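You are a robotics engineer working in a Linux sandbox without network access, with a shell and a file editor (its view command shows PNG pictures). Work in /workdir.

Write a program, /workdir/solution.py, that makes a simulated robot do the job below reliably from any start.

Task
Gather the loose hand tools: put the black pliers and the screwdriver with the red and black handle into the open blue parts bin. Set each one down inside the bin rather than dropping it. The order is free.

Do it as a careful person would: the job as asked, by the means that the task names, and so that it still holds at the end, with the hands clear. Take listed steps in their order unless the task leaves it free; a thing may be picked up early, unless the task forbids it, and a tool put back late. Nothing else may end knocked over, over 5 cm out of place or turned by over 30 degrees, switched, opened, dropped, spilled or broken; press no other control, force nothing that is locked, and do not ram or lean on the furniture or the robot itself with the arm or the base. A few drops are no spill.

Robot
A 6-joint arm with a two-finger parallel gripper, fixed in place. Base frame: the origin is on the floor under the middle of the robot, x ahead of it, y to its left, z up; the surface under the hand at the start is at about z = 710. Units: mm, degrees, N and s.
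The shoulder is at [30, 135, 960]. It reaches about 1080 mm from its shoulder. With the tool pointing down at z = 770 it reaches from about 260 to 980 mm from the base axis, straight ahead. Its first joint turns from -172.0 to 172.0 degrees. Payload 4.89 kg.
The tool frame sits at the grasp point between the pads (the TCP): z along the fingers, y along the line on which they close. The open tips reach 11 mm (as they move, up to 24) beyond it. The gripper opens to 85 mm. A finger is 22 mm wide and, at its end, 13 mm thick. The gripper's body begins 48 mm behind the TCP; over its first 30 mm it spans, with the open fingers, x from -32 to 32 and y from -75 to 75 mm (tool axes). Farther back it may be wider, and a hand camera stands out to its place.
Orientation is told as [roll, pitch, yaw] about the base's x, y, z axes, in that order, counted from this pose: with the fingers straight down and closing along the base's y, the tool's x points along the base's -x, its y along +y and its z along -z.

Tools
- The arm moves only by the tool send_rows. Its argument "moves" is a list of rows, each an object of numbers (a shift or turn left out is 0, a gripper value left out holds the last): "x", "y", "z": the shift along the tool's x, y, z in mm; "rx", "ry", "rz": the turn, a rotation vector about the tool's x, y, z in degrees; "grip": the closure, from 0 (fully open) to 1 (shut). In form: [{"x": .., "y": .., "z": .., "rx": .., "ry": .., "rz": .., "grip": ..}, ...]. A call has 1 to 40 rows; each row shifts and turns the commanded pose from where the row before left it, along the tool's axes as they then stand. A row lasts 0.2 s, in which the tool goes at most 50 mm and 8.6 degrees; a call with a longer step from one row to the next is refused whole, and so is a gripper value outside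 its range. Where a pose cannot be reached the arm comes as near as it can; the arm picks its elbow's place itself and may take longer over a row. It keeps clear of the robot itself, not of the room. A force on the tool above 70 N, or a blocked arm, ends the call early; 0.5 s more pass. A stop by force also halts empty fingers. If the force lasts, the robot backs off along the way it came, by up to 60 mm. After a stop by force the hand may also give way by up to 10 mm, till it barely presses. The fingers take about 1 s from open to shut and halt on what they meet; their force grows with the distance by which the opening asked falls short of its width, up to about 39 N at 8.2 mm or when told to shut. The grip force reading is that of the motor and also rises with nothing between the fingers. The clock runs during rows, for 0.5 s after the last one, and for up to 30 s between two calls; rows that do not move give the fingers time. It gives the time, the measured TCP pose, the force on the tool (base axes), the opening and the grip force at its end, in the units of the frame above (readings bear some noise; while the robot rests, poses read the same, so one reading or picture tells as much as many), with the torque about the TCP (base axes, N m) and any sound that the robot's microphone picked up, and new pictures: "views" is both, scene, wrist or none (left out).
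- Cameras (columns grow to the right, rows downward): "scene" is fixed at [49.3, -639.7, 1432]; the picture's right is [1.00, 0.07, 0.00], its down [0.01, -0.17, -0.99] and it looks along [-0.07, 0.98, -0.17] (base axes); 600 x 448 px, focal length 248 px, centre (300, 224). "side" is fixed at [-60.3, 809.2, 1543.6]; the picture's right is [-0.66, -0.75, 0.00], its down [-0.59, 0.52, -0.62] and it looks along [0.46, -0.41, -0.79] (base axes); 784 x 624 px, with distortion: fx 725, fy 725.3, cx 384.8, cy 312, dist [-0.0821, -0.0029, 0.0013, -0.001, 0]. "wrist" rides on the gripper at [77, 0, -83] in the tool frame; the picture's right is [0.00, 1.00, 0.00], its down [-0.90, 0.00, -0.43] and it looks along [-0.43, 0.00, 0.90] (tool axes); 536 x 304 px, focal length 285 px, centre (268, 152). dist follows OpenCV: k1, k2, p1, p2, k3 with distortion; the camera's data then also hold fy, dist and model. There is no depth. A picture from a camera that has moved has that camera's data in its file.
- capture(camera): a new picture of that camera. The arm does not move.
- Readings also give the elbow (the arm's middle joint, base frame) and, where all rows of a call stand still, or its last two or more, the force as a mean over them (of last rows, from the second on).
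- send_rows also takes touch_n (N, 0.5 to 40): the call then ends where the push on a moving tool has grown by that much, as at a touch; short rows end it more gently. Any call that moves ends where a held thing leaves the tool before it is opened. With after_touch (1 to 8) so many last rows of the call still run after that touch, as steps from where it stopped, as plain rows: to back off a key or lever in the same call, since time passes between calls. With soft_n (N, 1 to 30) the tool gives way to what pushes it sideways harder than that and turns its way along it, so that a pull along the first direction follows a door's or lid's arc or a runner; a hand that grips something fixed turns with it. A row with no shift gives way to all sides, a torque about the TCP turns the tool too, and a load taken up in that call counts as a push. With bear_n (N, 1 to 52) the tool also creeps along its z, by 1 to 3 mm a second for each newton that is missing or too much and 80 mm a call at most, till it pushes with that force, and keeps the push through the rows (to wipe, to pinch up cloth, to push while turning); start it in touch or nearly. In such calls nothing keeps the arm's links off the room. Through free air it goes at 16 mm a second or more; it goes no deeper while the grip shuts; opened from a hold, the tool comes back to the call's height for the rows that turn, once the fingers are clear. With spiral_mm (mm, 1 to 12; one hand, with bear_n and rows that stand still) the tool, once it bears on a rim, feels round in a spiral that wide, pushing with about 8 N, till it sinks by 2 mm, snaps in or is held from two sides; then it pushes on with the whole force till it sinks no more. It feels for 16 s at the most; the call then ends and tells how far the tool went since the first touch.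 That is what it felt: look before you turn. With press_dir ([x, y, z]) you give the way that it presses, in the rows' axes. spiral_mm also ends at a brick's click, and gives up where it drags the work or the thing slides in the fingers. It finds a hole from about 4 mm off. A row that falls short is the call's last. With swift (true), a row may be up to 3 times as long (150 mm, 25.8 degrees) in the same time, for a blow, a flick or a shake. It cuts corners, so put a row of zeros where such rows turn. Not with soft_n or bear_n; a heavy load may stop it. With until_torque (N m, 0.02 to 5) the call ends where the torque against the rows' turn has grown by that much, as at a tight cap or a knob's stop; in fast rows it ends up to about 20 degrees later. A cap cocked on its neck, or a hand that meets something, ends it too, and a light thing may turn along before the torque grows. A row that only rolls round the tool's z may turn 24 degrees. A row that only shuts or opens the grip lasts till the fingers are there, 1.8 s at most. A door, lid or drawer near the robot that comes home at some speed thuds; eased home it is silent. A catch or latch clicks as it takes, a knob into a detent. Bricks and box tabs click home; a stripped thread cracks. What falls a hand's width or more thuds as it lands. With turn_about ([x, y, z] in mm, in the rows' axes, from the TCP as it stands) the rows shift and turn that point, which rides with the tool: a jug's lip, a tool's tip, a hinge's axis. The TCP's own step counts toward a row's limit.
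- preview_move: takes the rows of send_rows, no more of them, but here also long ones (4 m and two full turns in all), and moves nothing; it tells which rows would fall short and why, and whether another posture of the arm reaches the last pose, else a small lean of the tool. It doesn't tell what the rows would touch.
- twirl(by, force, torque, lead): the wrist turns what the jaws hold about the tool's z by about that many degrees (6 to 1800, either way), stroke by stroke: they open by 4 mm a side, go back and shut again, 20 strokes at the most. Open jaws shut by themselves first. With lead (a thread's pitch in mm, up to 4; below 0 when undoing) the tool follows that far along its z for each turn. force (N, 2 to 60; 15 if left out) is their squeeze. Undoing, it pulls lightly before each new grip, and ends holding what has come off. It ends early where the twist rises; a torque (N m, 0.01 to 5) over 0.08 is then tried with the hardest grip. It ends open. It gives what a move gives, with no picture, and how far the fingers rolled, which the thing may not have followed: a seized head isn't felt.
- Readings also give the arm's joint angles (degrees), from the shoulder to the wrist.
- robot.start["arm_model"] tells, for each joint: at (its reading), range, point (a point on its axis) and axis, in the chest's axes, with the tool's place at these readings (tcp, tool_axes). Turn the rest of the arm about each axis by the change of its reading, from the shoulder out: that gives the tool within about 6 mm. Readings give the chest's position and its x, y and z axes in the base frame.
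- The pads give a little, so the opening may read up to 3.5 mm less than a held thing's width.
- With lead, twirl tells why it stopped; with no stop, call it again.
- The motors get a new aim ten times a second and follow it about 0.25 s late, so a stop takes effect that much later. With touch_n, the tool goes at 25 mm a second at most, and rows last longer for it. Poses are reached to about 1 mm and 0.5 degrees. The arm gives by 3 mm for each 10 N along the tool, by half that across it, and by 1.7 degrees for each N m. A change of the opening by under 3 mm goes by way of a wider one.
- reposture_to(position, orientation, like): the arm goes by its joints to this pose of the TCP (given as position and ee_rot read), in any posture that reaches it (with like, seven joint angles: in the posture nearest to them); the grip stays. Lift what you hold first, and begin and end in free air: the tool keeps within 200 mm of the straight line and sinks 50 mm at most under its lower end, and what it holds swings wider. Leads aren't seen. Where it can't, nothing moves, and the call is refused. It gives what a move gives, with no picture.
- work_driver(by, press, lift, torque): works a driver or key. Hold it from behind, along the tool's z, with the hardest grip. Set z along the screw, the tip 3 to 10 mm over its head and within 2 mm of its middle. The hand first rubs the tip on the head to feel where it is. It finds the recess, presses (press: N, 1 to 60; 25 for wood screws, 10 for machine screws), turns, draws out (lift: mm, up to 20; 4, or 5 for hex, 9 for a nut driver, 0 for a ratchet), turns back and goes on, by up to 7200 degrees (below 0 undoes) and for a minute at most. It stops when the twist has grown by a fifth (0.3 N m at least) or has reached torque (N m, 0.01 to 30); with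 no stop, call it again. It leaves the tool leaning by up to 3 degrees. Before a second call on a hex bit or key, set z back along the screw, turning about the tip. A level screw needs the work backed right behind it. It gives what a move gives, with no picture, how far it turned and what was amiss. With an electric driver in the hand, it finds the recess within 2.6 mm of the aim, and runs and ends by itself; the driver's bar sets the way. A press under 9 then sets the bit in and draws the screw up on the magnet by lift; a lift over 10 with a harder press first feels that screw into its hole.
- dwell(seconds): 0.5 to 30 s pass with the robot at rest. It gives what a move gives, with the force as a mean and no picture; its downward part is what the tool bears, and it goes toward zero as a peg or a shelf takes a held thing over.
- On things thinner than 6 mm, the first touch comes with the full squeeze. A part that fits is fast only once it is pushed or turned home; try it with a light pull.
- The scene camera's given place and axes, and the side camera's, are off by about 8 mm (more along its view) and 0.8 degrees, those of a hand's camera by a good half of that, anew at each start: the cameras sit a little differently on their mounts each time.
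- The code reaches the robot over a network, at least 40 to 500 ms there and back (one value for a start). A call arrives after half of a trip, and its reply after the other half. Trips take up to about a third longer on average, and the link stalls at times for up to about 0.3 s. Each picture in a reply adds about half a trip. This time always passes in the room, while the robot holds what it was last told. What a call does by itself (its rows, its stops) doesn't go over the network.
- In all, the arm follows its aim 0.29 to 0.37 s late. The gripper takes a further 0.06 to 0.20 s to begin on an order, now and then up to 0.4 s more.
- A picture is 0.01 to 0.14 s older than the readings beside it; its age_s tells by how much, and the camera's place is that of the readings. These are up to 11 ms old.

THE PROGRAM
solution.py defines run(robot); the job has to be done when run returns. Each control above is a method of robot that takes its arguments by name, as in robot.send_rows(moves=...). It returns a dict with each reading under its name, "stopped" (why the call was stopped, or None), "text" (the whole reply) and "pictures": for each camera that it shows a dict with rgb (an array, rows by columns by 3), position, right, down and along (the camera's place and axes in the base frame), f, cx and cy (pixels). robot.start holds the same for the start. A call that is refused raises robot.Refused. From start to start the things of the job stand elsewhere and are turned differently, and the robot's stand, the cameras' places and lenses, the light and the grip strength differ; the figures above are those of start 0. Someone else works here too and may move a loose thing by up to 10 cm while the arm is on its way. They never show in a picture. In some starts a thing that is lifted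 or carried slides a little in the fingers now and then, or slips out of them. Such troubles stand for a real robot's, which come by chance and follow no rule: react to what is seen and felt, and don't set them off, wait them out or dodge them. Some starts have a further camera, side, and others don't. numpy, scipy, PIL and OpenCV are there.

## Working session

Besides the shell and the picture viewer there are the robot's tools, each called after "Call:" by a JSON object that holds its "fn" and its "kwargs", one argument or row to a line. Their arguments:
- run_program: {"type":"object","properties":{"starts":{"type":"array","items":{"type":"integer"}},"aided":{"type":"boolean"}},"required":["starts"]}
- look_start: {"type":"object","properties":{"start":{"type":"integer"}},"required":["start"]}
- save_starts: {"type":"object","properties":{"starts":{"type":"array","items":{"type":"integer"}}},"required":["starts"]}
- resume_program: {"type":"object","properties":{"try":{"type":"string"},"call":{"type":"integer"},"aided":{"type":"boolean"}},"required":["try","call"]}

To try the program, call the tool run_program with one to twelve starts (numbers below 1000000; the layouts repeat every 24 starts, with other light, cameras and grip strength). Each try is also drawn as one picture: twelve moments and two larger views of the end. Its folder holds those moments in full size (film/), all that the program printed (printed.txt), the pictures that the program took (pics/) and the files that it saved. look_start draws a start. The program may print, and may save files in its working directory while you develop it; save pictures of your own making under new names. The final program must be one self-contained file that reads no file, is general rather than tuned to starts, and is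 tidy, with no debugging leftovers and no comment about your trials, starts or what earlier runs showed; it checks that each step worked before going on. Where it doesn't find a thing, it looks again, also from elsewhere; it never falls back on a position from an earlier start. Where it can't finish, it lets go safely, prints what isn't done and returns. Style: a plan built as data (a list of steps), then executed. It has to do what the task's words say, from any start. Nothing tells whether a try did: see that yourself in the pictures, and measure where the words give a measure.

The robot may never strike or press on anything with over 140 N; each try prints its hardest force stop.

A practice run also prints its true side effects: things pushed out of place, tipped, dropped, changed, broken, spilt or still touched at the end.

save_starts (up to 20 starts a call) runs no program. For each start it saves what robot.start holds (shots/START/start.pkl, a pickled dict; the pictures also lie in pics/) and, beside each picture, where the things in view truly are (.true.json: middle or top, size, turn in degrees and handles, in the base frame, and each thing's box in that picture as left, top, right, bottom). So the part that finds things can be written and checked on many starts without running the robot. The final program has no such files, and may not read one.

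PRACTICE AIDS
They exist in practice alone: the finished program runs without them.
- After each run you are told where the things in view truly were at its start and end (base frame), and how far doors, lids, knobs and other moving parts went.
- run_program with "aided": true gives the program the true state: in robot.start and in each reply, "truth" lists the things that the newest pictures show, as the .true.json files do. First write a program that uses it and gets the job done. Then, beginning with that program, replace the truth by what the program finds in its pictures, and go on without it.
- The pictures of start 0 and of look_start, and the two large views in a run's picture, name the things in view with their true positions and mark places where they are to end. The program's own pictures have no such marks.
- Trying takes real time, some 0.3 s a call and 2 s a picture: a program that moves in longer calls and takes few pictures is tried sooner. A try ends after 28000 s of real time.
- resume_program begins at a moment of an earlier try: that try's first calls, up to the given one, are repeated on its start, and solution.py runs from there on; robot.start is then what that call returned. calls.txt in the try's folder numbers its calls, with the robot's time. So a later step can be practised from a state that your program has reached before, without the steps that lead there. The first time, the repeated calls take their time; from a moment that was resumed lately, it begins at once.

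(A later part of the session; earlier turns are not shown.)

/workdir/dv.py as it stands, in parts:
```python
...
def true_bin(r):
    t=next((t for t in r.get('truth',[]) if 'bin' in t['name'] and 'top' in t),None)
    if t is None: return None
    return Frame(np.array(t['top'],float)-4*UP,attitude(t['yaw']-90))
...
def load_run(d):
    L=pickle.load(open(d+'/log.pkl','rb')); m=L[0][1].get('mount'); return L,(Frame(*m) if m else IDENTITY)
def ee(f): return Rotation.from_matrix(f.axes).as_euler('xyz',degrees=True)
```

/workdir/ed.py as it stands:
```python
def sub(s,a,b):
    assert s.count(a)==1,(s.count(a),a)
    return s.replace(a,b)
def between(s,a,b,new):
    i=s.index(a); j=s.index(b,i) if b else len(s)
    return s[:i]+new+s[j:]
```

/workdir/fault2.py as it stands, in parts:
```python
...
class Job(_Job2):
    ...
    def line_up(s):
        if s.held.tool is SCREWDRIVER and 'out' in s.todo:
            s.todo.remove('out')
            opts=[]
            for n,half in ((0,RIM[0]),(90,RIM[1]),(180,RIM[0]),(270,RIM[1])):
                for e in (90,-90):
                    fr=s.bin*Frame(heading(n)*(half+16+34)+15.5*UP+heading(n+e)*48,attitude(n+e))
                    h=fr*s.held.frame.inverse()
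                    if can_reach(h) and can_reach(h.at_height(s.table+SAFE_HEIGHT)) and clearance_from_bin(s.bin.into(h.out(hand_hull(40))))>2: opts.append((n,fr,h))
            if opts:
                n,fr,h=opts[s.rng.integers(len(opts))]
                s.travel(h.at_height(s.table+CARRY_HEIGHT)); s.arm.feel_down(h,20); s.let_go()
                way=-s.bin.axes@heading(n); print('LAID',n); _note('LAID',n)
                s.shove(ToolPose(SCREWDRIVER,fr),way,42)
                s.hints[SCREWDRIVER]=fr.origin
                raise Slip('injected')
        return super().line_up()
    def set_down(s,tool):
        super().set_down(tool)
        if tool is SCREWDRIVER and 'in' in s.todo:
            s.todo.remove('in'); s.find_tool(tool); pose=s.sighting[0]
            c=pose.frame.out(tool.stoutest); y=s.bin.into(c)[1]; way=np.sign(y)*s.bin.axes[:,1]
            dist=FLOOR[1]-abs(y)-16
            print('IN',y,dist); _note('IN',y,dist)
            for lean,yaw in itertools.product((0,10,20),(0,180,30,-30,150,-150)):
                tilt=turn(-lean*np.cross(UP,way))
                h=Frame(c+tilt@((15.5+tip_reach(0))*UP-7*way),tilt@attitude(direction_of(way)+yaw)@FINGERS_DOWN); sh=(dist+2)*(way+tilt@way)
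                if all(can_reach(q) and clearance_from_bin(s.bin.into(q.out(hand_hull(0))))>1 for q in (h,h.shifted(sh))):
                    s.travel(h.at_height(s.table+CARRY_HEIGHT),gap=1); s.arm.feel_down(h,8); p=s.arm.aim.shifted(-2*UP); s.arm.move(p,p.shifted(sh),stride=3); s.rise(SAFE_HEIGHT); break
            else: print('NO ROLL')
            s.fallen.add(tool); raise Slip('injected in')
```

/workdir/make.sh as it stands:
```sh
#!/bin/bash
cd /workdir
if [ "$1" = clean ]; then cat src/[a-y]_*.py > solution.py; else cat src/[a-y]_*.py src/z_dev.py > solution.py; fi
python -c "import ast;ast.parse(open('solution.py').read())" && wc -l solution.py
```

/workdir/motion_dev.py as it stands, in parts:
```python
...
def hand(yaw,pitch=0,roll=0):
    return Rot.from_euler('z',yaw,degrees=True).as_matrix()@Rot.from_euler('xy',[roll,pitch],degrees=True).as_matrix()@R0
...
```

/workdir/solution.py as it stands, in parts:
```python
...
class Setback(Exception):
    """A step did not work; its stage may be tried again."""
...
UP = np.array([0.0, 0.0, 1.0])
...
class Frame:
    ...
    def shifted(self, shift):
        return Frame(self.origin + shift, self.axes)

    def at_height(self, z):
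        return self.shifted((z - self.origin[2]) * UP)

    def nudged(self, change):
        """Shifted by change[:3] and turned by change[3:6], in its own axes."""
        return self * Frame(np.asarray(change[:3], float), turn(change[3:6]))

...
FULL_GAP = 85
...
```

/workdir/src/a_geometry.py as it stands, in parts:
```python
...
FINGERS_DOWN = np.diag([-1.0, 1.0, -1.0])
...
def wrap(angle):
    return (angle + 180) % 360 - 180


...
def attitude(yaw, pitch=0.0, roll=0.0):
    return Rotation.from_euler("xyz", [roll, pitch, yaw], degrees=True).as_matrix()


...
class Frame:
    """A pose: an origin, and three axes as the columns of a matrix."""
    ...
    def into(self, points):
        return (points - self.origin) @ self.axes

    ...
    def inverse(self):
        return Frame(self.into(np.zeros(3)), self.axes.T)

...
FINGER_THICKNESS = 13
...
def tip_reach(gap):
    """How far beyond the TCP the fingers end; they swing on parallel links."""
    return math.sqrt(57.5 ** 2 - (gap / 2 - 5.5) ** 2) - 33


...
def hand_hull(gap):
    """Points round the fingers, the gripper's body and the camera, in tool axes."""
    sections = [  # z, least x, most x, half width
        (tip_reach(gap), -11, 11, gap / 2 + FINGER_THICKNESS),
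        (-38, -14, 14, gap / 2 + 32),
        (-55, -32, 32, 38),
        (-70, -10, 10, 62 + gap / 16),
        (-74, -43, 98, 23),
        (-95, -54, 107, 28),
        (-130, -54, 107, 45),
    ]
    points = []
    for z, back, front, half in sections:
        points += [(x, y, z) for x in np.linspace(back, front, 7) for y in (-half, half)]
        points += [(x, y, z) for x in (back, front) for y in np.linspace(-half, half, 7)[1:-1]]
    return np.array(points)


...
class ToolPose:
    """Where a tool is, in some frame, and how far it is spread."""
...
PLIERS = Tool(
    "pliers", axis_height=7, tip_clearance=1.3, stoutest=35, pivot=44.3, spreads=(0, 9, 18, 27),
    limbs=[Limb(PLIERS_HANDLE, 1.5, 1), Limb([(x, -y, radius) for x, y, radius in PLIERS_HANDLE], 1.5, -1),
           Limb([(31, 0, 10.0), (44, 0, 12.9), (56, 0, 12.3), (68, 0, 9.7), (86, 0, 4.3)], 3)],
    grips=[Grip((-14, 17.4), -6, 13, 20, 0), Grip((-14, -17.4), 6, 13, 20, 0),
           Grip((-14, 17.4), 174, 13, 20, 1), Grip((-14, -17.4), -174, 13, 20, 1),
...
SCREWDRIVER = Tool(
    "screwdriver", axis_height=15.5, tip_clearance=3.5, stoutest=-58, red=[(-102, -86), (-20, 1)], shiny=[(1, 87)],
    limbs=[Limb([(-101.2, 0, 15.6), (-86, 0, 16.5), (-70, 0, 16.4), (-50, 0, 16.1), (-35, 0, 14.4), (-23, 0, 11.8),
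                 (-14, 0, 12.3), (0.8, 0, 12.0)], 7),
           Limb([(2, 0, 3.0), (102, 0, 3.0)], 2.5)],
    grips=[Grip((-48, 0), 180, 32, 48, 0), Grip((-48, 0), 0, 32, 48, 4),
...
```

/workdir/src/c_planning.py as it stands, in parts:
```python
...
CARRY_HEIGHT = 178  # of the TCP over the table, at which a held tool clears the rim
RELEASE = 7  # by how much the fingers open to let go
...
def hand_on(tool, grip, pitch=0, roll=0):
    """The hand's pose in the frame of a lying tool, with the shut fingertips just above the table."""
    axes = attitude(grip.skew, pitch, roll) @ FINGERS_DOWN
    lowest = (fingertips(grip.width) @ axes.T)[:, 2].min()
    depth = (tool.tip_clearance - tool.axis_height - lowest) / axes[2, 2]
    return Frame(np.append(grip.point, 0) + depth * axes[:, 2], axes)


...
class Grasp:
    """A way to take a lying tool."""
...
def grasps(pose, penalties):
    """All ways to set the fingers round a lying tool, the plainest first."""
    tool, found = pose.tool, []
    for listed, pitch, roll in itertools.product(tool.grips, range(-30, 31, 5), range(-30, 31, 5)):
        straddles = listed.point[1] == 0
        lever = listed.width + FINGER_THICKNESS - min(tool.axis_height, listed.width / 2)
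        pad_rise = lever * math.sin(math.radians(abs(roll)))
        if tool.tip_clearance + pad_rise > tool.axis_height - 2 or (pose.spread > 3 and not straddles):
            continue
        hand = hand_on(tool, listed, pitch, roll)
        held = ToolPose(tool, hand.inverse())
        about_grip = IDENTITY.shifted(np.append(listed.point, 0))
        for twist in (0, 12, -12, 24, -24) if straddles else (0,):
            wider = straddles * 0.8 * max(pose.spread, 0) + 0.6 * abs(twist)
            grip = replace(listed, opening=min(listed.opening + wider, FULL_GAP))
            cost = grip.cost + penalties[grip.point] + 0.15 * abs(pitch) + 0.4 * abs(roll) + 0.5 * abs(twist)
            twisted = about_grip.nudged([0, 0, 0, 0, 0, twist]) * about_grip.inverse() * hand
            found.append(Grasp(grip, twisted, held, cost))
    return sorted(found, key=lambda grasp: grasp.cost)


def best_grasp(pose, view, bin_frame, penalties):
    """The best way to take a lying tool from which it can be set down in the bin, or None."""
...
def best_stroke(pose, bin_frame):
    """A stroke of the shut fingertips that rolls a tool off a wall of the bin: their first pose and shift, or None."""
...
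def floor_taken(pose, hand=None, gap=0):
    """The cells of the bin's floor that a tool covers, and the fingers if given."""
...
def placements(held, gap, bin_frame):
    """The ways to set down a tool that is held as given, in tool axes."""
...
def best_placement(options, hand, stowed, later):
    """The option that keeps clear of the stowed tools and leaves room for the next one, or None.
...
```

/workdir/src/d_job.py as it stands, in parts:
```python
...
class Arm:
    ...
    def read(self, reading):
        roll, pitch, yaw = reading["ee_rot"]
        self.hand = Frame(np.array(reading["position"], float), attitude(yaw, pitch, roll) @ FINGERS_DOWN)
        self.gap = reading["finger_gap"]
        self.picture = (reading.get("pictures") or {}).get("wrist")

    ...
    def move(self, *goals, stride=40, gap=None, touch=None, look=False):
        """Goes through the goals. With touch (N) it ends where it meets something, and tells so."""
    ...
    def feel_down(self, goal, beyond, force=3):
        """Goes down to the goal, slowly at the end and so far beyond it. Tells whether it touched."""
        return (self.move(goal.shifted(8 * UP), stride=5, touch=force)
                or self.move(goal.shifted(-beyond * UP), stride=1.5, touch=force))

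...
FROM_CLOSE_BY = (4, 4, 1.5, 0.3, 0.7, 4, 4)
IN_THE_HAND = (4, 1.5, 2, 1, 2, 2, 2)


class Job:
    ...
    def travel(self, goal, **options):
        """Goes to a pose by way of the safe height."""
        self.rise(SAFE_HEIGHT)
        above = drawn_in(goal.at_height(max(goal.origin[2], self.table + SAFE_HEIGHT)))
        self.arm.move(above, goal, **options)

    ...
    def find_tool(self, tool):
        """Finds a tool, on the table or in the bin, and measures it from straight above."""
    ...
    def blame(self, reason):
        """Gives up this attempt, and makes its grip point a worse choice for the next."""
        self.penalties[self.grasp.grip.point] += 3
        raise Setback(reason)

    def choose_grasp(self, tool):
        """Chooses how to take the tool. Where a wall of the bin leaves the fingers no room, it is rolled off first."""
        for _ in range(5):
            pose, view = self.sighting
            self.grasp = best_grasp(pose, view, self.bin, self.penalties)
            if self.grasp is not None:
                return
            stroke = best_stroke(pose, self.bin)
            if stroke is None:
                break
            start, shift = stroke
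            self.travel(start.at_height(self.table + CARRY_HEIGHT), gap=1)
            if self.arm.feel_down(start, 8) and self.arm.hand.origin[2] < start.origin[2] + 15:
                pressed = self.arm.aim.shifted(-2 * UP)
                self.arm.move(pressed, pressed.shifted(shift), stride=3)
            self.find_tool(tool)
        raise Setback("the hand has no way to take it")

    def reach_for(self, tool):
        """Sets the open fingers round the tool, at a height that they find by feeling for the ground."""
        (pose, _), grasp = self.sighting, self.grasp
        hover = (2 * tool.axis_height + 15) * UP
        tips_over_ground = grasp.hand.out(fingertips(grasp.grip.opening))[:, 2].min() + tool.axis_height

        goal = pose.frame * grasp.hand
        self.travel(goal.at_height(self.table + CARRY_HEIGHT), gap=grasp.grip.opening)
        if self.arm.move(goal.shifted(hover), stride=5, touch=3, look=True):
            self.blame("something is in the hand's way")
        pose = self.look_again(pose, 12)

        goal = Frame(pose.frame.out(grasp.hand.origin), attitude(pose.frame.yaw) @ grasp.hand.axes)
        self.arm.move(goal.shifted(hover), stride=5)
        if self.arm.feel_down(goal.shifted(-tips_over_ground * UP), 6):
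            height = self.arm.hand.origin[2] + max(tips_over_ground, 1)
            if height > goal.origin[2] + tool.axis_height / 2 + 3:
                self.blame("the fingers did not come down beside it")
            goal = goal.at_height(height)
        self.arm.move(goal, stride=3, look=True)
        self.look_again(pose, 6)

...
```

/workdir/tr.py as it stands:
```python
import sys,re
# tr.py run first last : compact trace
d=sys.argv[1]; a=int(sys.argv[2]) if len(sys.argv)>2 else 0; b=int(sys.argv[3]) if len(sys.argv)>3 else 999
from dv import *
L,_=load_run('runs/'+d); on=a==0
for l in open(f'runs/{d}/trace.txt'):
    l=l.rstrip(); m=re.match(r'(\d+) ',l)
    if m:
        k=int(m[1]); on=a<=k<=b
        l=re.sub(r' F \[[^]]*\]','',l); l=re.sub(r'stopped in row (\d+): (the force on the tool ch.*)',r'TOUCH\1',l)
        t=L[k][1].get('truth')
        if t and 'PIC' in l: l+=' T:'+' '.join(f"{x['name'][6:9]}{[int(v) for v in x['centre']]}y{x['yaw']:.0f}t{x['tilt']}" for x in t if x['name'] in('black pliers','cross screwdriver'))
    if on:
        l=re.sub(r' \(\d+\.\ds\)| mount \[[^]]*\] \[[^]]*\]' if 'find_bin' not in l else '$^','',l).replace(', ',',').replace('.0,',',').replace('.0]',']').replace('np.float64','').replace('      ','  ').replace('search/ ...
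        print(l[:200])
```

```bash
cd /workdir && cat > t16.py <<'E'
from dv import *
import dv
def hull2(gap):
    sections = [(tip_reach(gap), -11, 11, gap / 2 + FINGER_THICKNESS),(tip_reach(gap)-33, -14, 14, gap / 2 + 32),(tip_reach(gap)-52, -14, 14, gap / 2 + 37),
        (-55, -32, 32, 38),(-70, -10, 10, 62 + gap / 16),(-74, -43, 98, 23),(-95, -54, 107, 28),(-130, -54, 107, 45)]
    points = []
    for z, back, front, half in sections:
        points += [(x, y, z) for x in np.linspace(back, front, 7) for y in (-half, half)]
        points += [(x, y, z) for x in (back, front) for y in np.linspace(-half, half, 7)[1:-1]]
    return np.array(points)
old=dv.hand_hull
for pos,yaw in (((276,862),96),((434,724),149),((184,725),-14),((642,674),178)):
  b=Frame(np.array([*pos,710.]),attitude(yaw))
  for name,h in (('old',old),('new',functools.cache(hull2))):
    dv.hand_hull=h
    later=[placements(ToolPose(SCREWDRIVER,hand_on(SCREWDRIVER,g).inverse()),g.width,b) for g in SCREWDRIVER.grips[:2]]
    g=PLIERS.grips[0]; hand=b.inverse()*Frame(b.origin,attitude(60)@FINGERS_DOWN)
    p=best_placement(placements(ToolPose(PLIERS,hand_on(PLIERS,g).inverse()),g.width,b),hand,[],later)
    print(name,'pl',p.pose.frame.origin,ee(p.pose.frame),round(p.cost,1),end='')
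    for g in SCREWDRIVER.grips[:2]:
        s=best_placement(placements(ToolPose(SCREWDRIVER,hand_on(SCREWDRIVER,g).inverse()),g.width,b),hand,[p.pose],[])
        print(' | sd',s and (s.pose.frame.origin,ee(s.pose.frame),round(s.cost,1),int(floor_taken(s.pose,s.hand,s.gap)@floor_taken(p.pose)),int(floor_taken(s.pose)@floor_taken(p.pose))),end='')
    print()
E
python t16.py | sed 's/array//g;s/np.float64//g'; python - <<'E'
from dv import *
for run in sorted(glob.glob('runs/01[0-2]_*')):
    L,m=load_run(run); bs=[b for b in (true_bin(r) for _,r in L) if b is not None]
    d=[np.linalg.norm(a.origin-b.origin) for a,b in zip(bs,bs[1:])]
    print(run[5:],[round(x) for x in d if x>0.5],end='; ')
E
```

```text
old pl [  7. -27.  11.] [  0.   0. -20.] 0.0 | sd (([ 0. , 26. , 18.8]), ([-10.,   7., 165.]), (1.7), 0, 0) | sd (([ 0. , 26. , 18.8]), ([-10.,   7., 165.]), (1.7), 0, 0)
new pl [  7. -27.  11.] [  0.   0. -20.] 0.0 | sd (([ 0. , 26. , 18.8]), ([-10.,   7., 165.]), (1.7), 0, 0) | sd (([ 0. , 26. , 18.8]), ([-10.,   7., 165.]), (1.7), 0, 0)
old pl [  7. -27.  11.] [  0.   0. -20.] 0.0 | sd (([ 5. , 17. , 19.5]), ([ -5.,   0., 170.]), (0.5), 1, 1) | sd (([ 5. , 17. , 19.5]), ([ -5.,   0., 170.]), (0.5), 1, 1)
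new pl [  7. -27.  11.] [  0.   0. -20.] 0.0 | sd (([ 5. , 17. , 19.5]), ([ -5.,   0., 170.]), (0.5), 1, 1) | sd (([ 5. , 17. , 19.5]), ([ -5.,   0., 170.]), (0.5), 1, 1)
old pl [  7. -27.  11.] [  0.   0. -20.] 0.0 | sd (([ 5. , 17. , 19.5]), ([ -5.,   0., 170.]), (0.5), 1, 1) | sd (([ 5. , 17. , 19.5]), ([ -5.,   0., 170.]), (0.5), 1, 1)
new pl [  7. -27.  11.] [  0.   0. -20.] 0.0 | sd (([ 5. , 17. , 19.5]), ([ -5.,   0., 170.]), (0.5), 1, 1) | sd (([ 5. , 17. , 19.5]), ([ -5.,   0., 170.]), (0.5), 1, 1)
old pl [  7. -27.  11.] [  0.   0. -20.] 0.0 | sd (([ 5. , 17. , 19.5]), ([ -5.,   0., 170.]), (0.5), 1, 1) | sd (([ 5. , 17. , 19.5]), ([ -5.,   0., 170.]), (0.5), 1, 1)
new pl [  7. -27.  11.] [  0.   0. -20.] 0.0 | sd (([ 5. , 17. , 19.5]), ([ -5.,   0., 170.]), (0.5), 1, 1) | sd (([ 5. , 17. , 19.5]), ([ -5.,   0., 170.]), (0.5), 1, 1)
010_start11 []; 010_start12 []; 010_start2 []; 010_start4 []; 010_start6 []; 010_start9 []; 011_start37 []; 011_start38 []; 011_start39 []; 011_start41 []; 011_start43 []; 011_start44 []; 011_start46 [2]; 011_start47 []; 012_start51 []; 012_start61 [1]; 012_start62 []; 012_start63 []; 012_start64 []; 012_start65 []; 012_start67 []; 012_start68 [1]; 012_start70 [2, 1]; 012_start71 [1]; 012_start72 []; 012_start80 []; 
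```

```bash
cd /workdir && python - <<'E'
from ed import *
s=open('src/a_geometry.py').read()
s=sub(s,"""        (-38, -14, 14, gap / 2 + 32),
""","""        (tip_reach(gap) - 33, -14, 14, gap / 2 + 32),
        (tip_reach(gap) - 52, -14, 14, gap / 2 + 37),
""")
open('src/a_geometry.py','w').write(s)
E
python - <<'E'
from dv import *
for run in sorted(glob.glob('runs/01[3-7]_*')):
    L,m=load_run(run); seen=set()
    for k,(tag,r) in enumerate(L):
        if 'find_tool' not in tag: continue
        b=true_bin(r)
        for t in r.get('truth',[]):
            if t['name'] in('black pliers','cross screwdriver') and b is not None and t['centre'][2]>737:
                key=(t['name'],tuple(np.round(np.array(t['centre'])/8)))
                if key not in seen: seen.add(key); print(run[5:],k,t['name'],b.into(np.array(t['centre'],float)),round(wrap(t['yaw']-b.yaw)),t['tilt'])
E
cat t13.py; python t13.py 016_start75:74 016_start76:35 016_start76:94
```

```text
016_start74 59 cross screwdriver [-64.1  -0.4  78. ] -175 100
016_start75 72 cross screwdriver [ 61.1 -44.2  59. ] -170 37
016_start75 79 cross screwdriver [ 59.7 -44.3  59. ] -170 37
016_start75 141 cross screwdriver [ 51.2 -44.8  56. ] -170 36
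016_start76 33 black pliers [82.  19.1 55. ] -152 149
016_start76 44 black pliers [81.4 19.8 54. ] -152 149
016_start76 64 black pliers [80.9 17.7 54. ] -152 149
016_start76 92 cross screwdriver [ 52.3 -55.1  53. ] -9 37
016_start76 108 cross screwdriver [ 51.8 -51.6  53. ] -10 26
016_start76 163 cross screwdriver [ 51.7 -51.8  53. ] -10 26
from dv import *
# t13.py run:k ... plain pictures
ims=[];lab=[]
for a in sys.argv[1:]:
    d,k=a.split(':'); L,m=load_run('runs/'+d); k=int(k)
    while not L[k][1].get('pictures'): k-=1
    r=L[k][1]; v=view_of(r,m)
    print(d,k,[(t['name'][6:9],t.get('centre'),t.get('yaw'),t.get('tilt')) for t in r['truth'] if t['name'] in('black pliers','cross screwdriver')])
    ims.append(cv2.resize(show(r,v),None,fx=.7,fy=.7,interpolation=cv2.INTER_AREA));lab.append(f'{d[4:]}:{k}')
mont(ims,2,'v/m.png',lab)
016_start75 74 [('pli', [312.0, 835.0, 721.0], 152.0, 0), ('scr', [304.0, 731.0, 769.0], 142.0, 37)]
016_start76 35 [('pli', [404.0, 532.0, 765.0], 165.0, 149), ('scr', [374.0, 265.0, 725.0], -39.0, 0)]
016_start76 94 [('pli', [405.0, 535.0, 764.0], 166.0, 149), ('scr', [335.0, 499.0, 763.0], -51.0, 37)]
```

View /workdir/v/m.png

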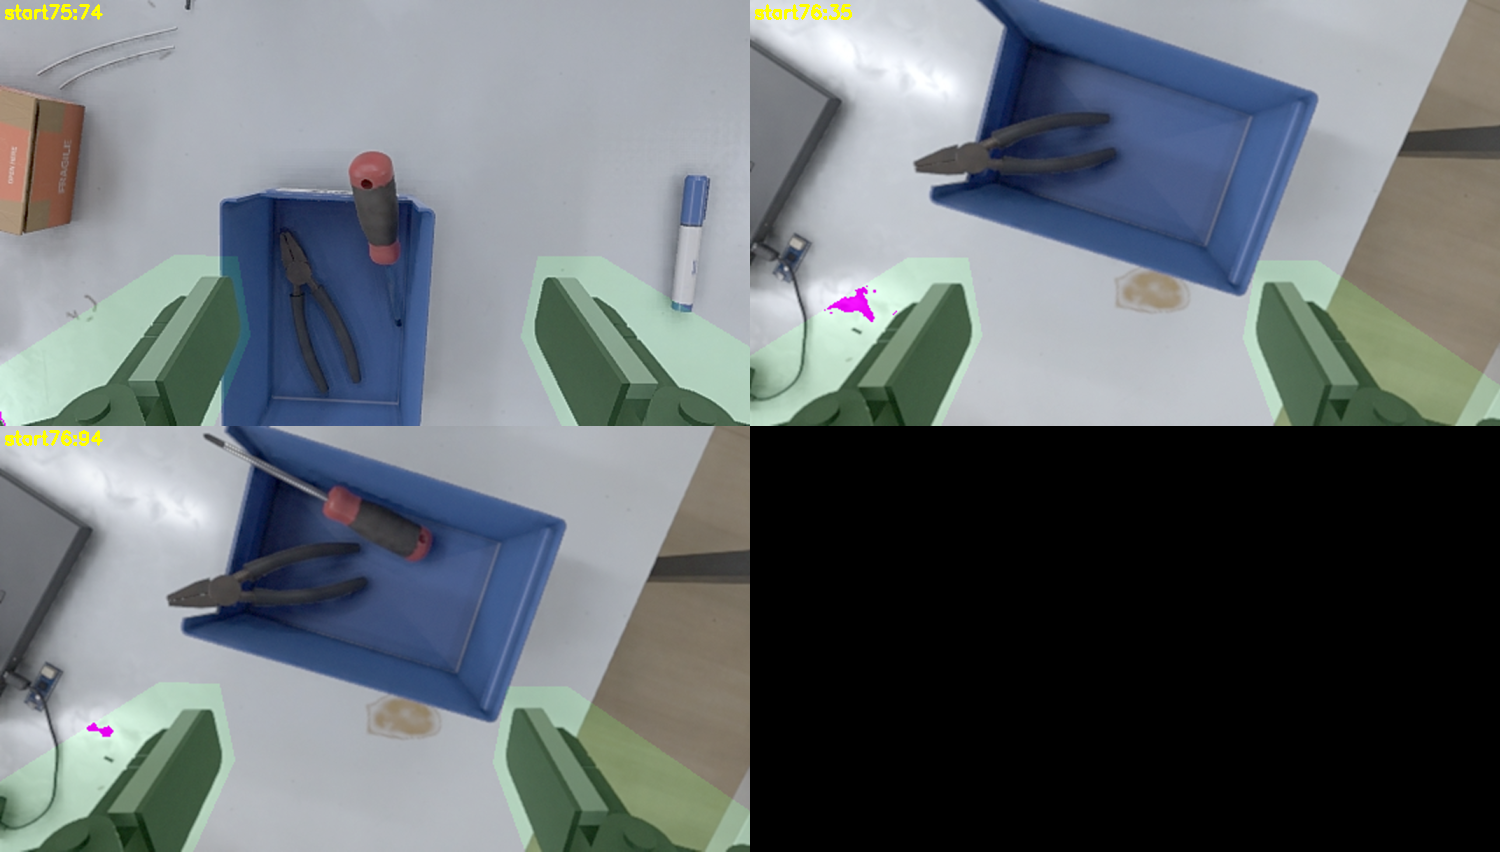

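```bash
cd /workdir && python - <<'E'
from ed import *
s=open('src/c_planning.py').read()
s=sub(s,'''        for twist in (0, 12, -12, 24, -24) if straddles else (0,):
            wider = straddles * 0.8 * max(pose.spread, 0) + 0.6 * abs(twist)
            grip = replace(listed, opening=min(listed.opening + wider, FULL_GAP))
            cost = grip.cost + penalties[grip.point] + 0.15 * abs(pitch) + 0.4 * abs(roll) + 0.5 * abs(twist)
            twisted = about_grip.nudged([0, 0, 0, 0, 0, twist]) * about_grip.inverse() * hand
            found.append(Grasp(grip, twisted, held, cost))
''','''        openings = {listed.opening, listed.width + RELEASE}
        for twist, opening in itertools.product((0, 12, -12, 24, -24) if straddles else (0,), openings):
            wider = straddles * 0.8 * max(pose.spread, 0) + 0.6 * abs(twist)
            grip = replace(listed, opening=min(opening + wider, FULL_GAP))
            cost = grip.cost + penalties[grip.point] + 0.15 * abs(pitch) + 0.4 * abs(roll) + 0.5 * abs(twist)
            twisted = about_grip.nudged([0, 0, 0, 0, 0, twist]) * about_grip.inverse() * hand
            found.append(Grasp(grip, twisted, held, cost + 0.5 * (listed.opening - opening)))
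''')
open('src/c_planning.py','w').write(s)
s=open('src/d_job.py').read()
s=between(s,"    def choose_grasp(self, tool):","    def reach_for",'''    def choose_grasp(self, tool):
        """Chooses how to take the tool. Where the bin leaves no way, or only ways that failed, it is rolled first."""
        for _ in range(5):
            pose, view = self.sighting
            self.grasp = best_grasp(pose, view, self.bin, self.penalties)
            if self.grasp is not None and self.penalties[self.grasp.grip.point] < BLAME:
                return
            stroke = best_stroke(pose, self.bin)
            if stroke is None:
                break
            self.roll(*stroke)
            self.penalties.clear()
            self.find_tool(tool)
        if self.grasp is None:
            raise Setback("the hand has no way to take it")

    def roll(self, start, shift):
        """Sets the shut fingertips lightly on a tool and draws them sideways."""
        self.travel(start.at_height(self.table + CARRY_HEIGHT), gap=1)
        if self.arm.feel_down(start, 8) and self.arm.hand.origin[2] < start.origin[2] + 15:
            pressed = self.arm.aim.shifted(-2 * UP)
            self.arm.move(pressed, pressed.shifted(shift), stride=3)

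''')
s=sub(s,"self.penalties[self.grasp.grip.point] += 3","self.penalties[self.grasp.grip.point] += BLAME")
s=sub(s,"IN_THE_HAND = (4, 1.5, 2, 1, 2, 2, 2)\n","IN_THE_HAND = (4, 1.5, 2, 1, 2, 2, 2)\nBLAME = 3  # added to the cost of a grip point each time it fails\n")
open('src/d_job.py','w').write(s)
s=open('fault2.py').read()
s=sub(s,"half+16+34","half+72")
s=sub(s,"way,42)","way,62)")
s=between(s,"            s.todo.remove('in')","            s.fallen.add(tool)","""            s.todo.remove('in')
            for g in tool.grips: s.penalties[g.point]=BLAME
""")
open('fault2.py','w').write(s)
E
./make.sh && cat fault2.py >> solution.py && python -c "import ast;ast.parse(open('solution.py').read())"; (timeout 550 python t12.py so 1 40 > /tmp/so.txt &  timeout 550 python t12.py si 1 30 > /tmp/si.txt; wait); cat /tmp/so.txt /tmp/si.txt
```

```text
1350 solution.py
stroke [-93.5  85.2] -166 6 None 2s
stroke [-150.4  -33.2] -101 6 None 2s
so Counter({'normal': 38, 'stroke': 2})
stroke [  9.  -51.7] -177 0 None 2s
stroke [  7.6 -36.3] 172 3 None 2s
si Counter({'normal': 28, 'stroke': 2})
```

Call:
{"fn": "run_program", "kwargs": {
  "starts": [84,85,86,87],
  "aided": true
}}

```text
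start 84: the program ran to its end; ended at 606 s after 156 calls; force stops 0; side effects: none; picture: runs/018_start84/film.png
truly, at the start (base frame, mm): black pliers middle [677.0, 676.0, 717.0], turned -120.0 degrees; parts bin top [434.0, 724.0, 714.0], turned -121.0 degrees; cross screwdriver middle [468.0, 345.0, 725.0], turned 74.0 degrees; space bar middle [749.0, 447.0, 731.0], slid to -0.0 (shut 0.0, open 2.0); marker pen middle [198.0, 552.0, 719.0], turned -45.0 degrees
truly, at the end (base frame, mm): black pliers middle [422.0, 754.0, 721.0], turned -49.0 degrees; parts bin top [434.0, 724.0, 714.0], turned -121.0 degrees; cross screwdriver middle [411.0, 696.0, 729.0], turned -43.0 degrees; parts bin middle [434.0, 724.0, 772.0], turned -121.0 degrees; pliers handle middle [441.0, 760.0, 721.0], turned to 0.0 degrees (shut 0.0, open 30.0); marker pen middle [198.0, 552.0, 719.0], turned -45.0 degrees
truly, parts that move: space bar slides from 0 (shut) to 2 (open) mm: -0 at the start, -0 to -0 on the way, -0 at the end; pliers handle turns from 0 (shut) to 30 (open) degrees: -0 at the start, -0 to 0.8 on the way, 0 at the end; orange box lid turns from 0 (shut) to 120 (open) degrees: 2 at the start, 2 to 2 on the way, 2 at the end; black laptop lid turns from 0 (shut) to 105 (open) degrees: 107 at the start, 107 to 107 on the way, 107 at the end
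Trying to put the pair of pliers into the bin: it slipped out of the fingers.
Trying to put the pair of pliers into the bin: it slipped out of the fingers.
Trying to put the screwdriver into the bin: it is no longer where it was seen.
LAID 90
NO SHOVE
Trying to put the screwdriver into the bin: injected.
Trying to put the screwdriver into the bin: it slipped out of the fingers.
Trying to put the screwdriver into the bin: it slipped out of the fingers.
Trying to put the screwdriver into the bin: it slipped out of the fingers.
Trying to put the screwdriver into the bin: it slipped out of the fingers.
Trying to put the screwdriver into the bin: injected in.
Done: pliers set down in the bin.
Done: screwdriver set down in the bin.

start 85: the program ran to its end; ended at 1460 s after 289 calls; force stops 0; side effects: screwdriver on the floor; picture: runs/018_start85/film.png
truly, at the start (base frame, mm): black pliers middle [606.0, 676.0, 717.0], turned -120.0 degrees; parts bin top [275.0, 862.0, 714.0], turned -174.0 degrees; cross screwdriver middle [318.0, 420.0, 725.0], turned -3.0 degrees; marker pen middle [127.0, 552.0, 719.0], turned -45.0 degrees
truly, at the end (base frame, mm): black pliers middle [271.0, 848.0, 721.0], turned 115.0 degrees; parts bin top [275.0, 862.0, 714.0], turned -174.0 degrees; cross screwdriver middle [664.0, 918.0, 8.0], turned 135.0 degrees; parts bin middle [275.0, 862.0, 772.0], turned -174.0 degrees; pliers handle middle [251.0, 847.0, 721.0], turned to 1.0 degrees (shut 0.0, open 30.0); marker pen middle [127.0, 552.0, 719.0], turned -45.0 degrees
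truly, parts that move: pliers handle turns from 0 (shut) to 30 (open) degrees: -0 at the start, -0 to 1 on the way, 1 at the end; orange box lid turns from 0 (shut) to 120 (open) degrees: 2 at the start, 2 to 2 on the way, 2 at the end; black laptop lid turns from 0 (shut) to 105 (open) degrees: 107 at the start, 107 to 107 on the way, 107 at the end; space bar slides from 0 (shut) to 2 (open) mm: -0 at the start, -0 to -0 on the way, -0 at the end
LAID 90
NO SHOVE
Trying to put the screwdriver into the bin: injected.
Trying to put the screwdriver into the bin: it is not to be seen.
Trying to put the screwdriver into the bin: it is not to be seen.
Trying to put the screwdriver into the bin: it is not to be seen.
Trying to put the screwdriver into the bin: it is not to be seen.
Trying to put the screwdriver into the bin: it is not to be seen.
Trying to put the screwdriver into the bin: it is not to be seen.
Trying to put the screwdriver into the bin: it is not to be seen.
Trying to put the screwdriver into the bin: it is not to be seen.
Done: pliers set down in the bin.
Not done: screwdriver not in the bin.

start 86: the program ran to its end; ended at 405 s after 95 calls; force stops 0; side effects: none; picture: runs/018_start86/film.png
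truly, at the start (base frame, mm): black pliers middle [642.0, 641.0, 717.0], turned -120.0 degrees; parts bin top [303.0, 732.0, 714.0], turned -16.0 degrees; cross screwdriver middle [408.0, 474.0, 725.0], turned 6.0 degrees; marker pen middle [163.0, 516.0, 719.0], turned -45.0 degrees; parts bin middle [303.0, 732.0, 772.0], turned -16.0 degrees
truly, at the end (base frame, mm): black pliers middle [321.0, 752.0, 721.0], turned -80.0 degrees; parts bin top [310.0, 736.0, 714.0], turned -15.0 degrees; cross screwdriver middle [278.0, 740.0, 729.0], turned 80.0 degrees; parts bin middle [310.0, 736.0, 772.0], turned -15.0 degrees; pliers handle middle [340.0, 748.0, 721.0], turned to 0.0 degrees (shut 0.0, open 30.0); marker pen middle [163.0, 516.0, 719.0], turned -45.0 degrees
truly, parts that move: pliers handle turns from 0 (shut) to 30 (open) degrees: -0 at the start, -0 to 0.6 on the way, 0 at the end; orange box lid turns from 0 (shut) to 120 (open) degrees: 2 at the start, 2 to 2 on the way, 2 at the end; black laptop lid turns from 0 (shut) to 105 (open) degrees: 107 at the start, 107 to 107 on the way, 107 at the end; space bar slides from 0 (shut) to 2 (open) mm: -0 at the start, -0 to -0 on the way, -0 at the end
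LAID 90
NO SHOVE
Trying to put the screwdriver into the bin: injected.
Trying to put the screwdriver into the bin: injected in.
Trying to put the screwdriver into the bin: it slipped out of the fingers.
Done: pliers set down in the bin.
Done: screwdriver set down in the bin.

start 87: the program ran to its end; ended at 408 s after 96 calls; force stops 0; side effects: none; picture: runs/018_start87/film.png
truly, at the start (base frame, mm): black pliers middle [642.0, 641.0, 717.0], turned -120.0 degrees; parts bin top [240.0, 776.0, 714.0], turned -73.0 degrees; cross screwdriver middle [314.0, 433.0, 725.0], turned 79.0 degrees; marker pen middle [163.0, 516.0, 719.0], turned -45.0 degrees; parts bin middle [240.0, 776.0, 772.0], turned -73.0 degrees
truly, at the end (base frame, mm): black pliers middle [229.0, 803.0, 721.0], turned -6.0 degrees; parts bin top [246.0, 785.0, 714.0], turned -75.0 degrees; cross screwdriver middle [240.0, 762.0, 729.0], turned -4.0 degrees; parts bin middle [246.0, 785.0, 772.0], turned -75.0 degrees; pliers handle middle [238.0, 820.0, 721.0], turned to 0.0 degrees (shut 0.0, open 30.0); marker pen middle [163.0, 516.0, 719.0], turned -45.0 degrees
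truly, parts that move: pliers handle turns from 0 (shut) to 30 (open) degrees: -0 at the start, -0 to 0.8 on the way, 0 at the end; black laptop lid turns from 0 (shut) to 105 (open) degrees: 107 at the start, 107 to 107 on the way, 107 at the end; space bar slides from 0 (shut) to 2 (open) mm: -0 at the start, -0 to -0 on the way, -0 at the end; orange box lid turns from 0 (shut) to 120 (open) degrees: 2 at the start, 2 to 2 on the way, 2 at the end
LAID 0
NO SHOVE
Trying to put the screwdriver into the bin: injected.
Trying to put the screwdriver into the bin: injected in.
Trying to put the screwdriver into the bin: the fingers did not come down beside it.
Done: pliers set down in the bin.
Done: screwdriver set down in the bin.
```

```bash
cd /workdir && for r in 84 86 87; do echo == $r; grep -n -e best_stroke -e RECOVER -e LAID runs/018_start$r/trace.txt | cut -c1-140; done; python tr.py 018_start86 62 80 | grep -v -e spot_tool -e fit_bin -e 'sup 0\.[0-5]'
```

```text
== 84
34:RECOVER <run_path>.Slip: it slipped out of the fingers
57:RECOVER <run_path>.Slip: it slipped out of the fingers
125:RECOVER <run_path>.Setback: it is no longer where it was seen
154:LAID 90
155:RECOVER <run_path>.Slip: injected
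176:RECOVER <run_path>.Slip: it slipped out of the fingers
203:RECOVER <run_path>.Slip: it slipped out of the fingers
227:RECOVER <run_path>.Slip: it slipped out of the fingers
251:RECOVER <run_path>.Slip: it slipped out of the fingers
288:RECOVER <run_path>.Slip: injected in
300:      best_stroke [367.4, 735.2, 769.7] [0.0, 0.0, 52.2] [18.4, 23.7, 0.0] (0.0s)
== 86
92:LAID 90
93:RECOVER <run_path>.Slip: injected
127:RECOVER <run_path>.Slip: injected in
139:      best_stroke [263.8, 670.5, 769.1] [0.0, 0.0, 174.4] [29.9, -2.9, 0.0] (0.0s)
166:RECOVER <run_path>.Slip: it slipped out of the fingers
== 87
109:LAID 0
110:RECOVER <run_path>.Slip: injected
144:RECOVER <run_path>.Slip: injected in
156:      best_stroke [177.0, 749.8, 769.6] [0.0, 0.0, -88.7] [-0.7, 30.0, 0.0] (0.0s)
178:RECOVER <run_path>.Setback: the fingers did not come down beside it
62 choose_grasp/roll/travel 265.9 err [-2.1,1.9,-0.5] [261.7,670,887] [0,0.2,174.5] gap 0.0 18.0 j -112.2
63 choose_grasp/roll/feel_down 271.8 err [0.2,1.8,1] [265,670,778] [0,0.2,174.5] gap 0.0 17.5 j -112.4
64 choose_grasp/roll/feel_down 274.2 err [-0.8,0.9,0] [263.5,669.3,768.1] [0.1,0.2,174.5] gap 0.0 17.3 j -112.4  TOUCH9
65 choose_grasp/roll 277.9 err [0.2,1.4,3.6] [294.4,666.8,769.7] [0.1,0,174.5] gap 0.0 16.8 j -114.8
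66 choose_grasp/find_tool/look/rise 281.1 err [-0,0.1,1.7] [293.9,665.8,1010.2] [0,0.2,174.5] gap 0.0 17.8 j -114.7
67 choose_grasp/find_tool/look 284.0 err [1,1.5,-0.1] [264.7,763.3,1008.1] [0.1,17.3,141.5] gap 85.1 0.0 j -70.5 PIC T:pli[321,752,721]y-80t0 scr[280,734,729]y85t0
  fit_tool sd [278.7,731.8,729.4] [0,0,85] sp 0.0 sup 0.66 inhand [53.7,15.4,-275.3] [14.5,-9.5,-57.7]
  fit_tool sd [278.7,731.8,729.4] [0,0,85] sp 0.0 sup 0.66 inhand [53.7,15.4,-275.3] [14.5,-9.5,-57.7]
  best_grasp (-48,0) sk 180 op 39 [-48,-4.9,18.2] [-15,0,180] cost 18.1
68 reach_for/travel 296.8 err [-2.3,1.5,-1.3] [276.9,683.8,885.8] [-14.8,-0.1,-94.8] gap 39.5 0.0 j 151.2
69 reach_for 301.9 err [-0.9,0.8,0.3] [279.4,682.9,793.9] [-14.8,-0.1,-94.8] gap 39.5 0.0 j 151.0 PIC T:pli[321,752,721]y-80t0 scr[280,734,729]y85t0
  fit_tool sd [279.6,734,732.2] [0,0.3,85.5] sp 0.0 sup 0.87 inhand [-51.1,11.8,-60.6] [-14.8,0.2,-179.8]
70 reach_for 303.8 err [-1.4,0.1,0.6] [280.2,684.8,797.2] [-14.8,-0.1,-94.3] gap 39.5 0.0 j 150.5
71 reach_for/feel_down 306.8 err [-1,1.9,-0] [280.8,687,755] [-14.8,-0.1,-94.3] gap 39.5 0.1 j 150.6
72 reach_for/feel_down 310.1 err [0.1,1.8,1.3] [281.9,686.4,742.5] [-14.8,-0.2,-94.3] gap 39.1 0.1 j 150.5
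73 reach_for 311.9 err [-0.3,2.4,0.7] [281,686.8,750.7] [-14.8,-0.1,-94.3] gap 39.7 0.0 j 150.5 PIC T:pli[321,752,721]y-80t0 scr[280,734,729]y85t0
  fit_tool sd [281.6,734.6,733.6] [-0,0.6,84.3] sp 0.0 sup 0.86 inhand [-47.7,1.4,-17.2] [-14.8,0.1,178.5]
74 pick_up/set_gap 313.9 err [-0.3,2.4,0.8] [281,686.8,750.8] [-14.8,-0.1,-94.3] gap 33.6 25.7 j 150.6
75 pick_up 317.3 err [0,0,0] [280.8,687.3,887.8] [-14.8,-0.1,-94.3] gap 0.1 21.3 j 150.6 PIC stopped in row 12: the held thing left the tool; the command T:pli[321,752,721]y-80t0 scr[274,732,729]y94t0
RECOVER <run_path>.Slip: it slipped out of the fingers
76 find_tool/look/rise 319.6 err [0.4,-0.4,1.4] [281.2,686.9,1011.3] [-14.8,-0.1,-94.3] gap 0.1 21.5 j 150.5
77 find_tool/look 325.9 err [-0.5,0.3,-0.6] [295.2,734.8,1008.8] [0,16.8,72.3] gap 85.4 0.1 j -8.8 PIC T:pli[321,752,721]y-80t0 scr[274,732,729]y94t0
  fit_tool sd [273.2,732.2,729.4] [-0,0,93.3] sp 0.0 sup 0.70 inhand [71.9,20.1,-270.1] [-6.2,-15.6,21.8]
78 find_tool/look 331.1 err [-0.4,0.7,-0.9] [270.4,767.6,1008.9] [0.1,17.1,141.2] gap 85.4 0.1 j -70.5 PIC T:pli[321,752,721]y-80t0 scr[274,732,729]y94t0
  fit_tool sd [273.7,730.5,729.4] [-0,0,93] sp 0.0 sup 0.70 inhand [57.5,26.4,-274.8] [12.9,-11.4,-49.5]
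  best_grasp (-48,0) sk 180 op 39 [-51.1,-3.2,17.7] [-10,10,180] cost 18.9
79 reach_for/travel 342.1 err [1,1.6,-0.6] [280.7,680.9,887.6] [-10,10,-87.3] gap 39.7 0.2 j 143.1
80 reach_for 347.2 err [-0.1,0.9,0.1] [279.1,679.7,793.6] [-10,10,-87.3] gap 39.7 0.0 j 143.2 PIC T:pli[321,752,721]y-80t0 scr[274,732,729]y94t0
  fit_tool sd [273.7,731.6,732.2] [0,0.2,93.3] sp 0.0 sup 0.87 inhand [-40.7,9.1,-68.9] [-10,10.2,178.8]
```

```bash
cd /workdir && sed -n 156,262p runs/018_start84/trace.txt | grep -E 'best_grasp|pick_up|carry|RECOVER|feel_down.*stopped' | cut -c1-215; python tr.py 018_start86 59 61 | grep T: ; python tr.py 018_start87 62 76 | grep -E 'T:|roll|best'
```

```text
      best_grasp (-48, 0) sk 180 op 48 [-48.0, 0.0, 11.5] [0.0, 0.0, 180.0] cost 3.5 (0.6s)
77 reach_for/feel_down 315.7 err [0.8, 0.3, 0.0] [362.0, 597.8, 731.2] [0.0, 0.1, -32.6] F [0.6, 0.4, 0.0] gap 48.6 0.1 j 84.2  stopped in row 9: the force on the tool changed by as much a 
79 pick_up/set_gap 319.4 err [1.0, 0.4, 0.5] [362.1, 597.9, 737.3] [0.1, 0.1, -32.6] F [-0.3, -0.4, 0.2] gap 33.3 40.3 j 84.2   
80 pick_up 321.6 err [0.0, 0.0, 0.0] [360.2, 595.0, 813.9] [0.1, 0.1, -32.6] F [1.1, -1.0, 1.5] gap 0.0 30.8 j 84.2 PIC stopped in row 8: the held thing left the tool; the commande 
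RECOVER <run_path>.Slip: it slipped out of the fingers
      best_grasp (-48, 0) sk 180 op 48 [-48.0, 0.0, 11.5] [0.0, 0.0, 180.0] cost 2.8 (0.5s)
89 reach_for/feel_down 352.8 err [-0.1, 0.3, 0.0] [360.7, 593.4, 731.2] [0.0, -0.1, -31.9] F [0.0, -0.2, 0.4] gap 48.2 0.0 j 83.4  stopped in row 9: the force on the tool changed by as much a 
91 pick_up/set_gap 356.3 err [0.1, 0.5, 0.3] [360.7, 593.4, 737.1] [-0.1, -0.1, -31.9] F [0.6, 0.2, 1.0] gap 33.4 39.2 j 83.4   
92 pick_up 359.8 err [-0.1, 0.0, 0.6] [360.5, 592.9, 889.0] [0.0, -0.1, -31.9] F [0.8, -0.2, -0.5] gap 33.4 39.8 j 83.4 PIC  
93 set_down/set_down/line_up/line_up/carry 368.8 err [0.0, 0.0, 0.0] [370.2, 649.2, 889.7] [1.6, 5.9, 32.7] F [-0.3, 0.5, -1.1] gap 0.0 29.2 j 19.8 PIC stopped in row 11: the held thing left the tool; the command 
RECOVER <run_path>.Slip: it slipped out of the fingers
      best_grasp (-32, 0) sk 180 op 46 [-24.4, 1.6, 16.3] [5.0, -25.0, 180.0] cost 16.2 (1.0s)
101 reach_for/feel_down 397.0 err [-0.9, -0.5, 0.0] [323.0, 641.9, 736.4] [4.7, -24.8, 9.4] F [0.3, -0.5, 1.5] gap 46.4 0.3 j 49.0  stopped in row 8: the force on the tool changed by as much a 
103 pick_up/set_gap 400.5 err [-0.1, -0.6, -0.7] [324.2, 642.0, 740.4] [4.7, -24.8, 9.4] F [-0.9, 0.1, 1.1] gap 29.8 39.5 j 49.0   
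104 pick_up 402.8 err [0.0, 0.0, 0.0] [317.0, 631.8, 806.2] [4.7, -24.8, 9.4] F [0.0, -0.4, 0.9] gap 0.0 32.4 j 49.1 PIC stopped in row 8: the held thing left the tool; the commande 
RECOVER <run_path>.Slip: it slipped out of the fingers
      best_grasp (-32, 0) sk 180 op 46 [-28.3, -0.0, 13.8] [0.0, -15.0, 180.0] cost 11.8 (0.8s)
112 reach_for/feel_down 431.2 err [-0.5, 0.2, 0.0] [325.4, 635.6, 733.8] [0.2, -14.9, 8.0] F [-0.1, 1.3, -0.1] gap 46.2 0.0 j 51.3  stopped in row 6: the force on the tool changed by as much a 
114 pick_up/set_gap 435.0 err [-0.5, 0.3, 0.2] [325.5, 635.7, 739.5] [0.2, -14.9, 8.0] F [0.7, 0.8, 0.6] gap 29.6 39.7 j 51.3   
115 pick_up 437.1 err [0.0, 0.0, 0.0] [324.8, 632.1, 816.0] [0.2, -14.9, 8.0] F [0.0, -0.3, 0.4] gap 0.0 32.6 j 51.2 PIC stopped in row 8: the held thing left the tool; the commande 
RECOVER <run_path>.Slip: it slipped out of the fingers
61 find_tool/look 257.7 err [-0,2.4,-0.3] [262.7,762.8,1008.5] [0,17.1,141.6] gap 85.3 0.0 j -70.5 PIC T:pli[314,747,721]y-81t0 scr[278,730,729]y84t22
63 set_down/set_down/rests_in_bin/view 271.4 err [2.8,-0.6,0.3] [191.9,756.1,742.1] [4.9,-9.9,-177.4] gap 32.2 29.8 j -115.7 PIC T:pli[223,793,721]y-4t0 scr[238,756,729]y2t6
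66 find_tool/look 280.0 err [1.4,-1.4,1.3] [197.3,803.4,1011] [-0.2,17,147.2] gap 85.4 0.0 j -70.9 PIC T:pli[223,793,721]y-4t0 scr[237,758,729]y1t0
  best_grasp (-48,0) sk 180 op 48 [-50.3,0,13.1] [0,10,180] cost 21.3
  best_stroke [177,749.8,769.6] [0,0,-88.7] [-0.7,30,0]
67 choose_grasp/roll/travel 292.5 err [0.1,-1.3,0] [175.7,749.8,887.4] [0.3,0.4,-88.7] gap 0.1 19.6 j 159.7
68 choose_grasp/roll/feel_down 298.4 err [2.3,0.3,0.4] [178.5,751.5,777.4] [0.3,0.4,-88.6] gap 0.1 20.0 j 159.6
69 choose_grasp/roll/feel_down 301.1 err [1,-1.1,0] [176.6,749.5,768.1] [0.3,0.4,-88.7] gap 0.1 20.2 j 159.7  TOUCH9
70 choose_grasp/roll 304.8 err [0.4,-1.3,2] [175.3,779.3,768.2] [0,0.2,-88.7] gap 0.1 19.7 j 160.4
72 choose_grasp/find_tool/look 316.2 err [0.8,-0.9,0.4] [198,804.8,1010.1] [-0.3,16.8,146.5] gap 85.3 0.0 j -70.2 PIC T:pli[229,803,721]y-6t0 scr[241,766,729]y-2t0
  best_grasp (-48,0) sk 180 op 48 [-49.1,0,12.4] [0,5,180] cost 18.0
74 reach_for 329.0 err [1.4,0.8,0.5] [192.9,770.2,788.8] [-0.2,5.1,176.3] gap 48.1 0.2 j -104.5 PIC T:pli[229,803,721]y-6t0 scr[241,766,729]y-2t0
```

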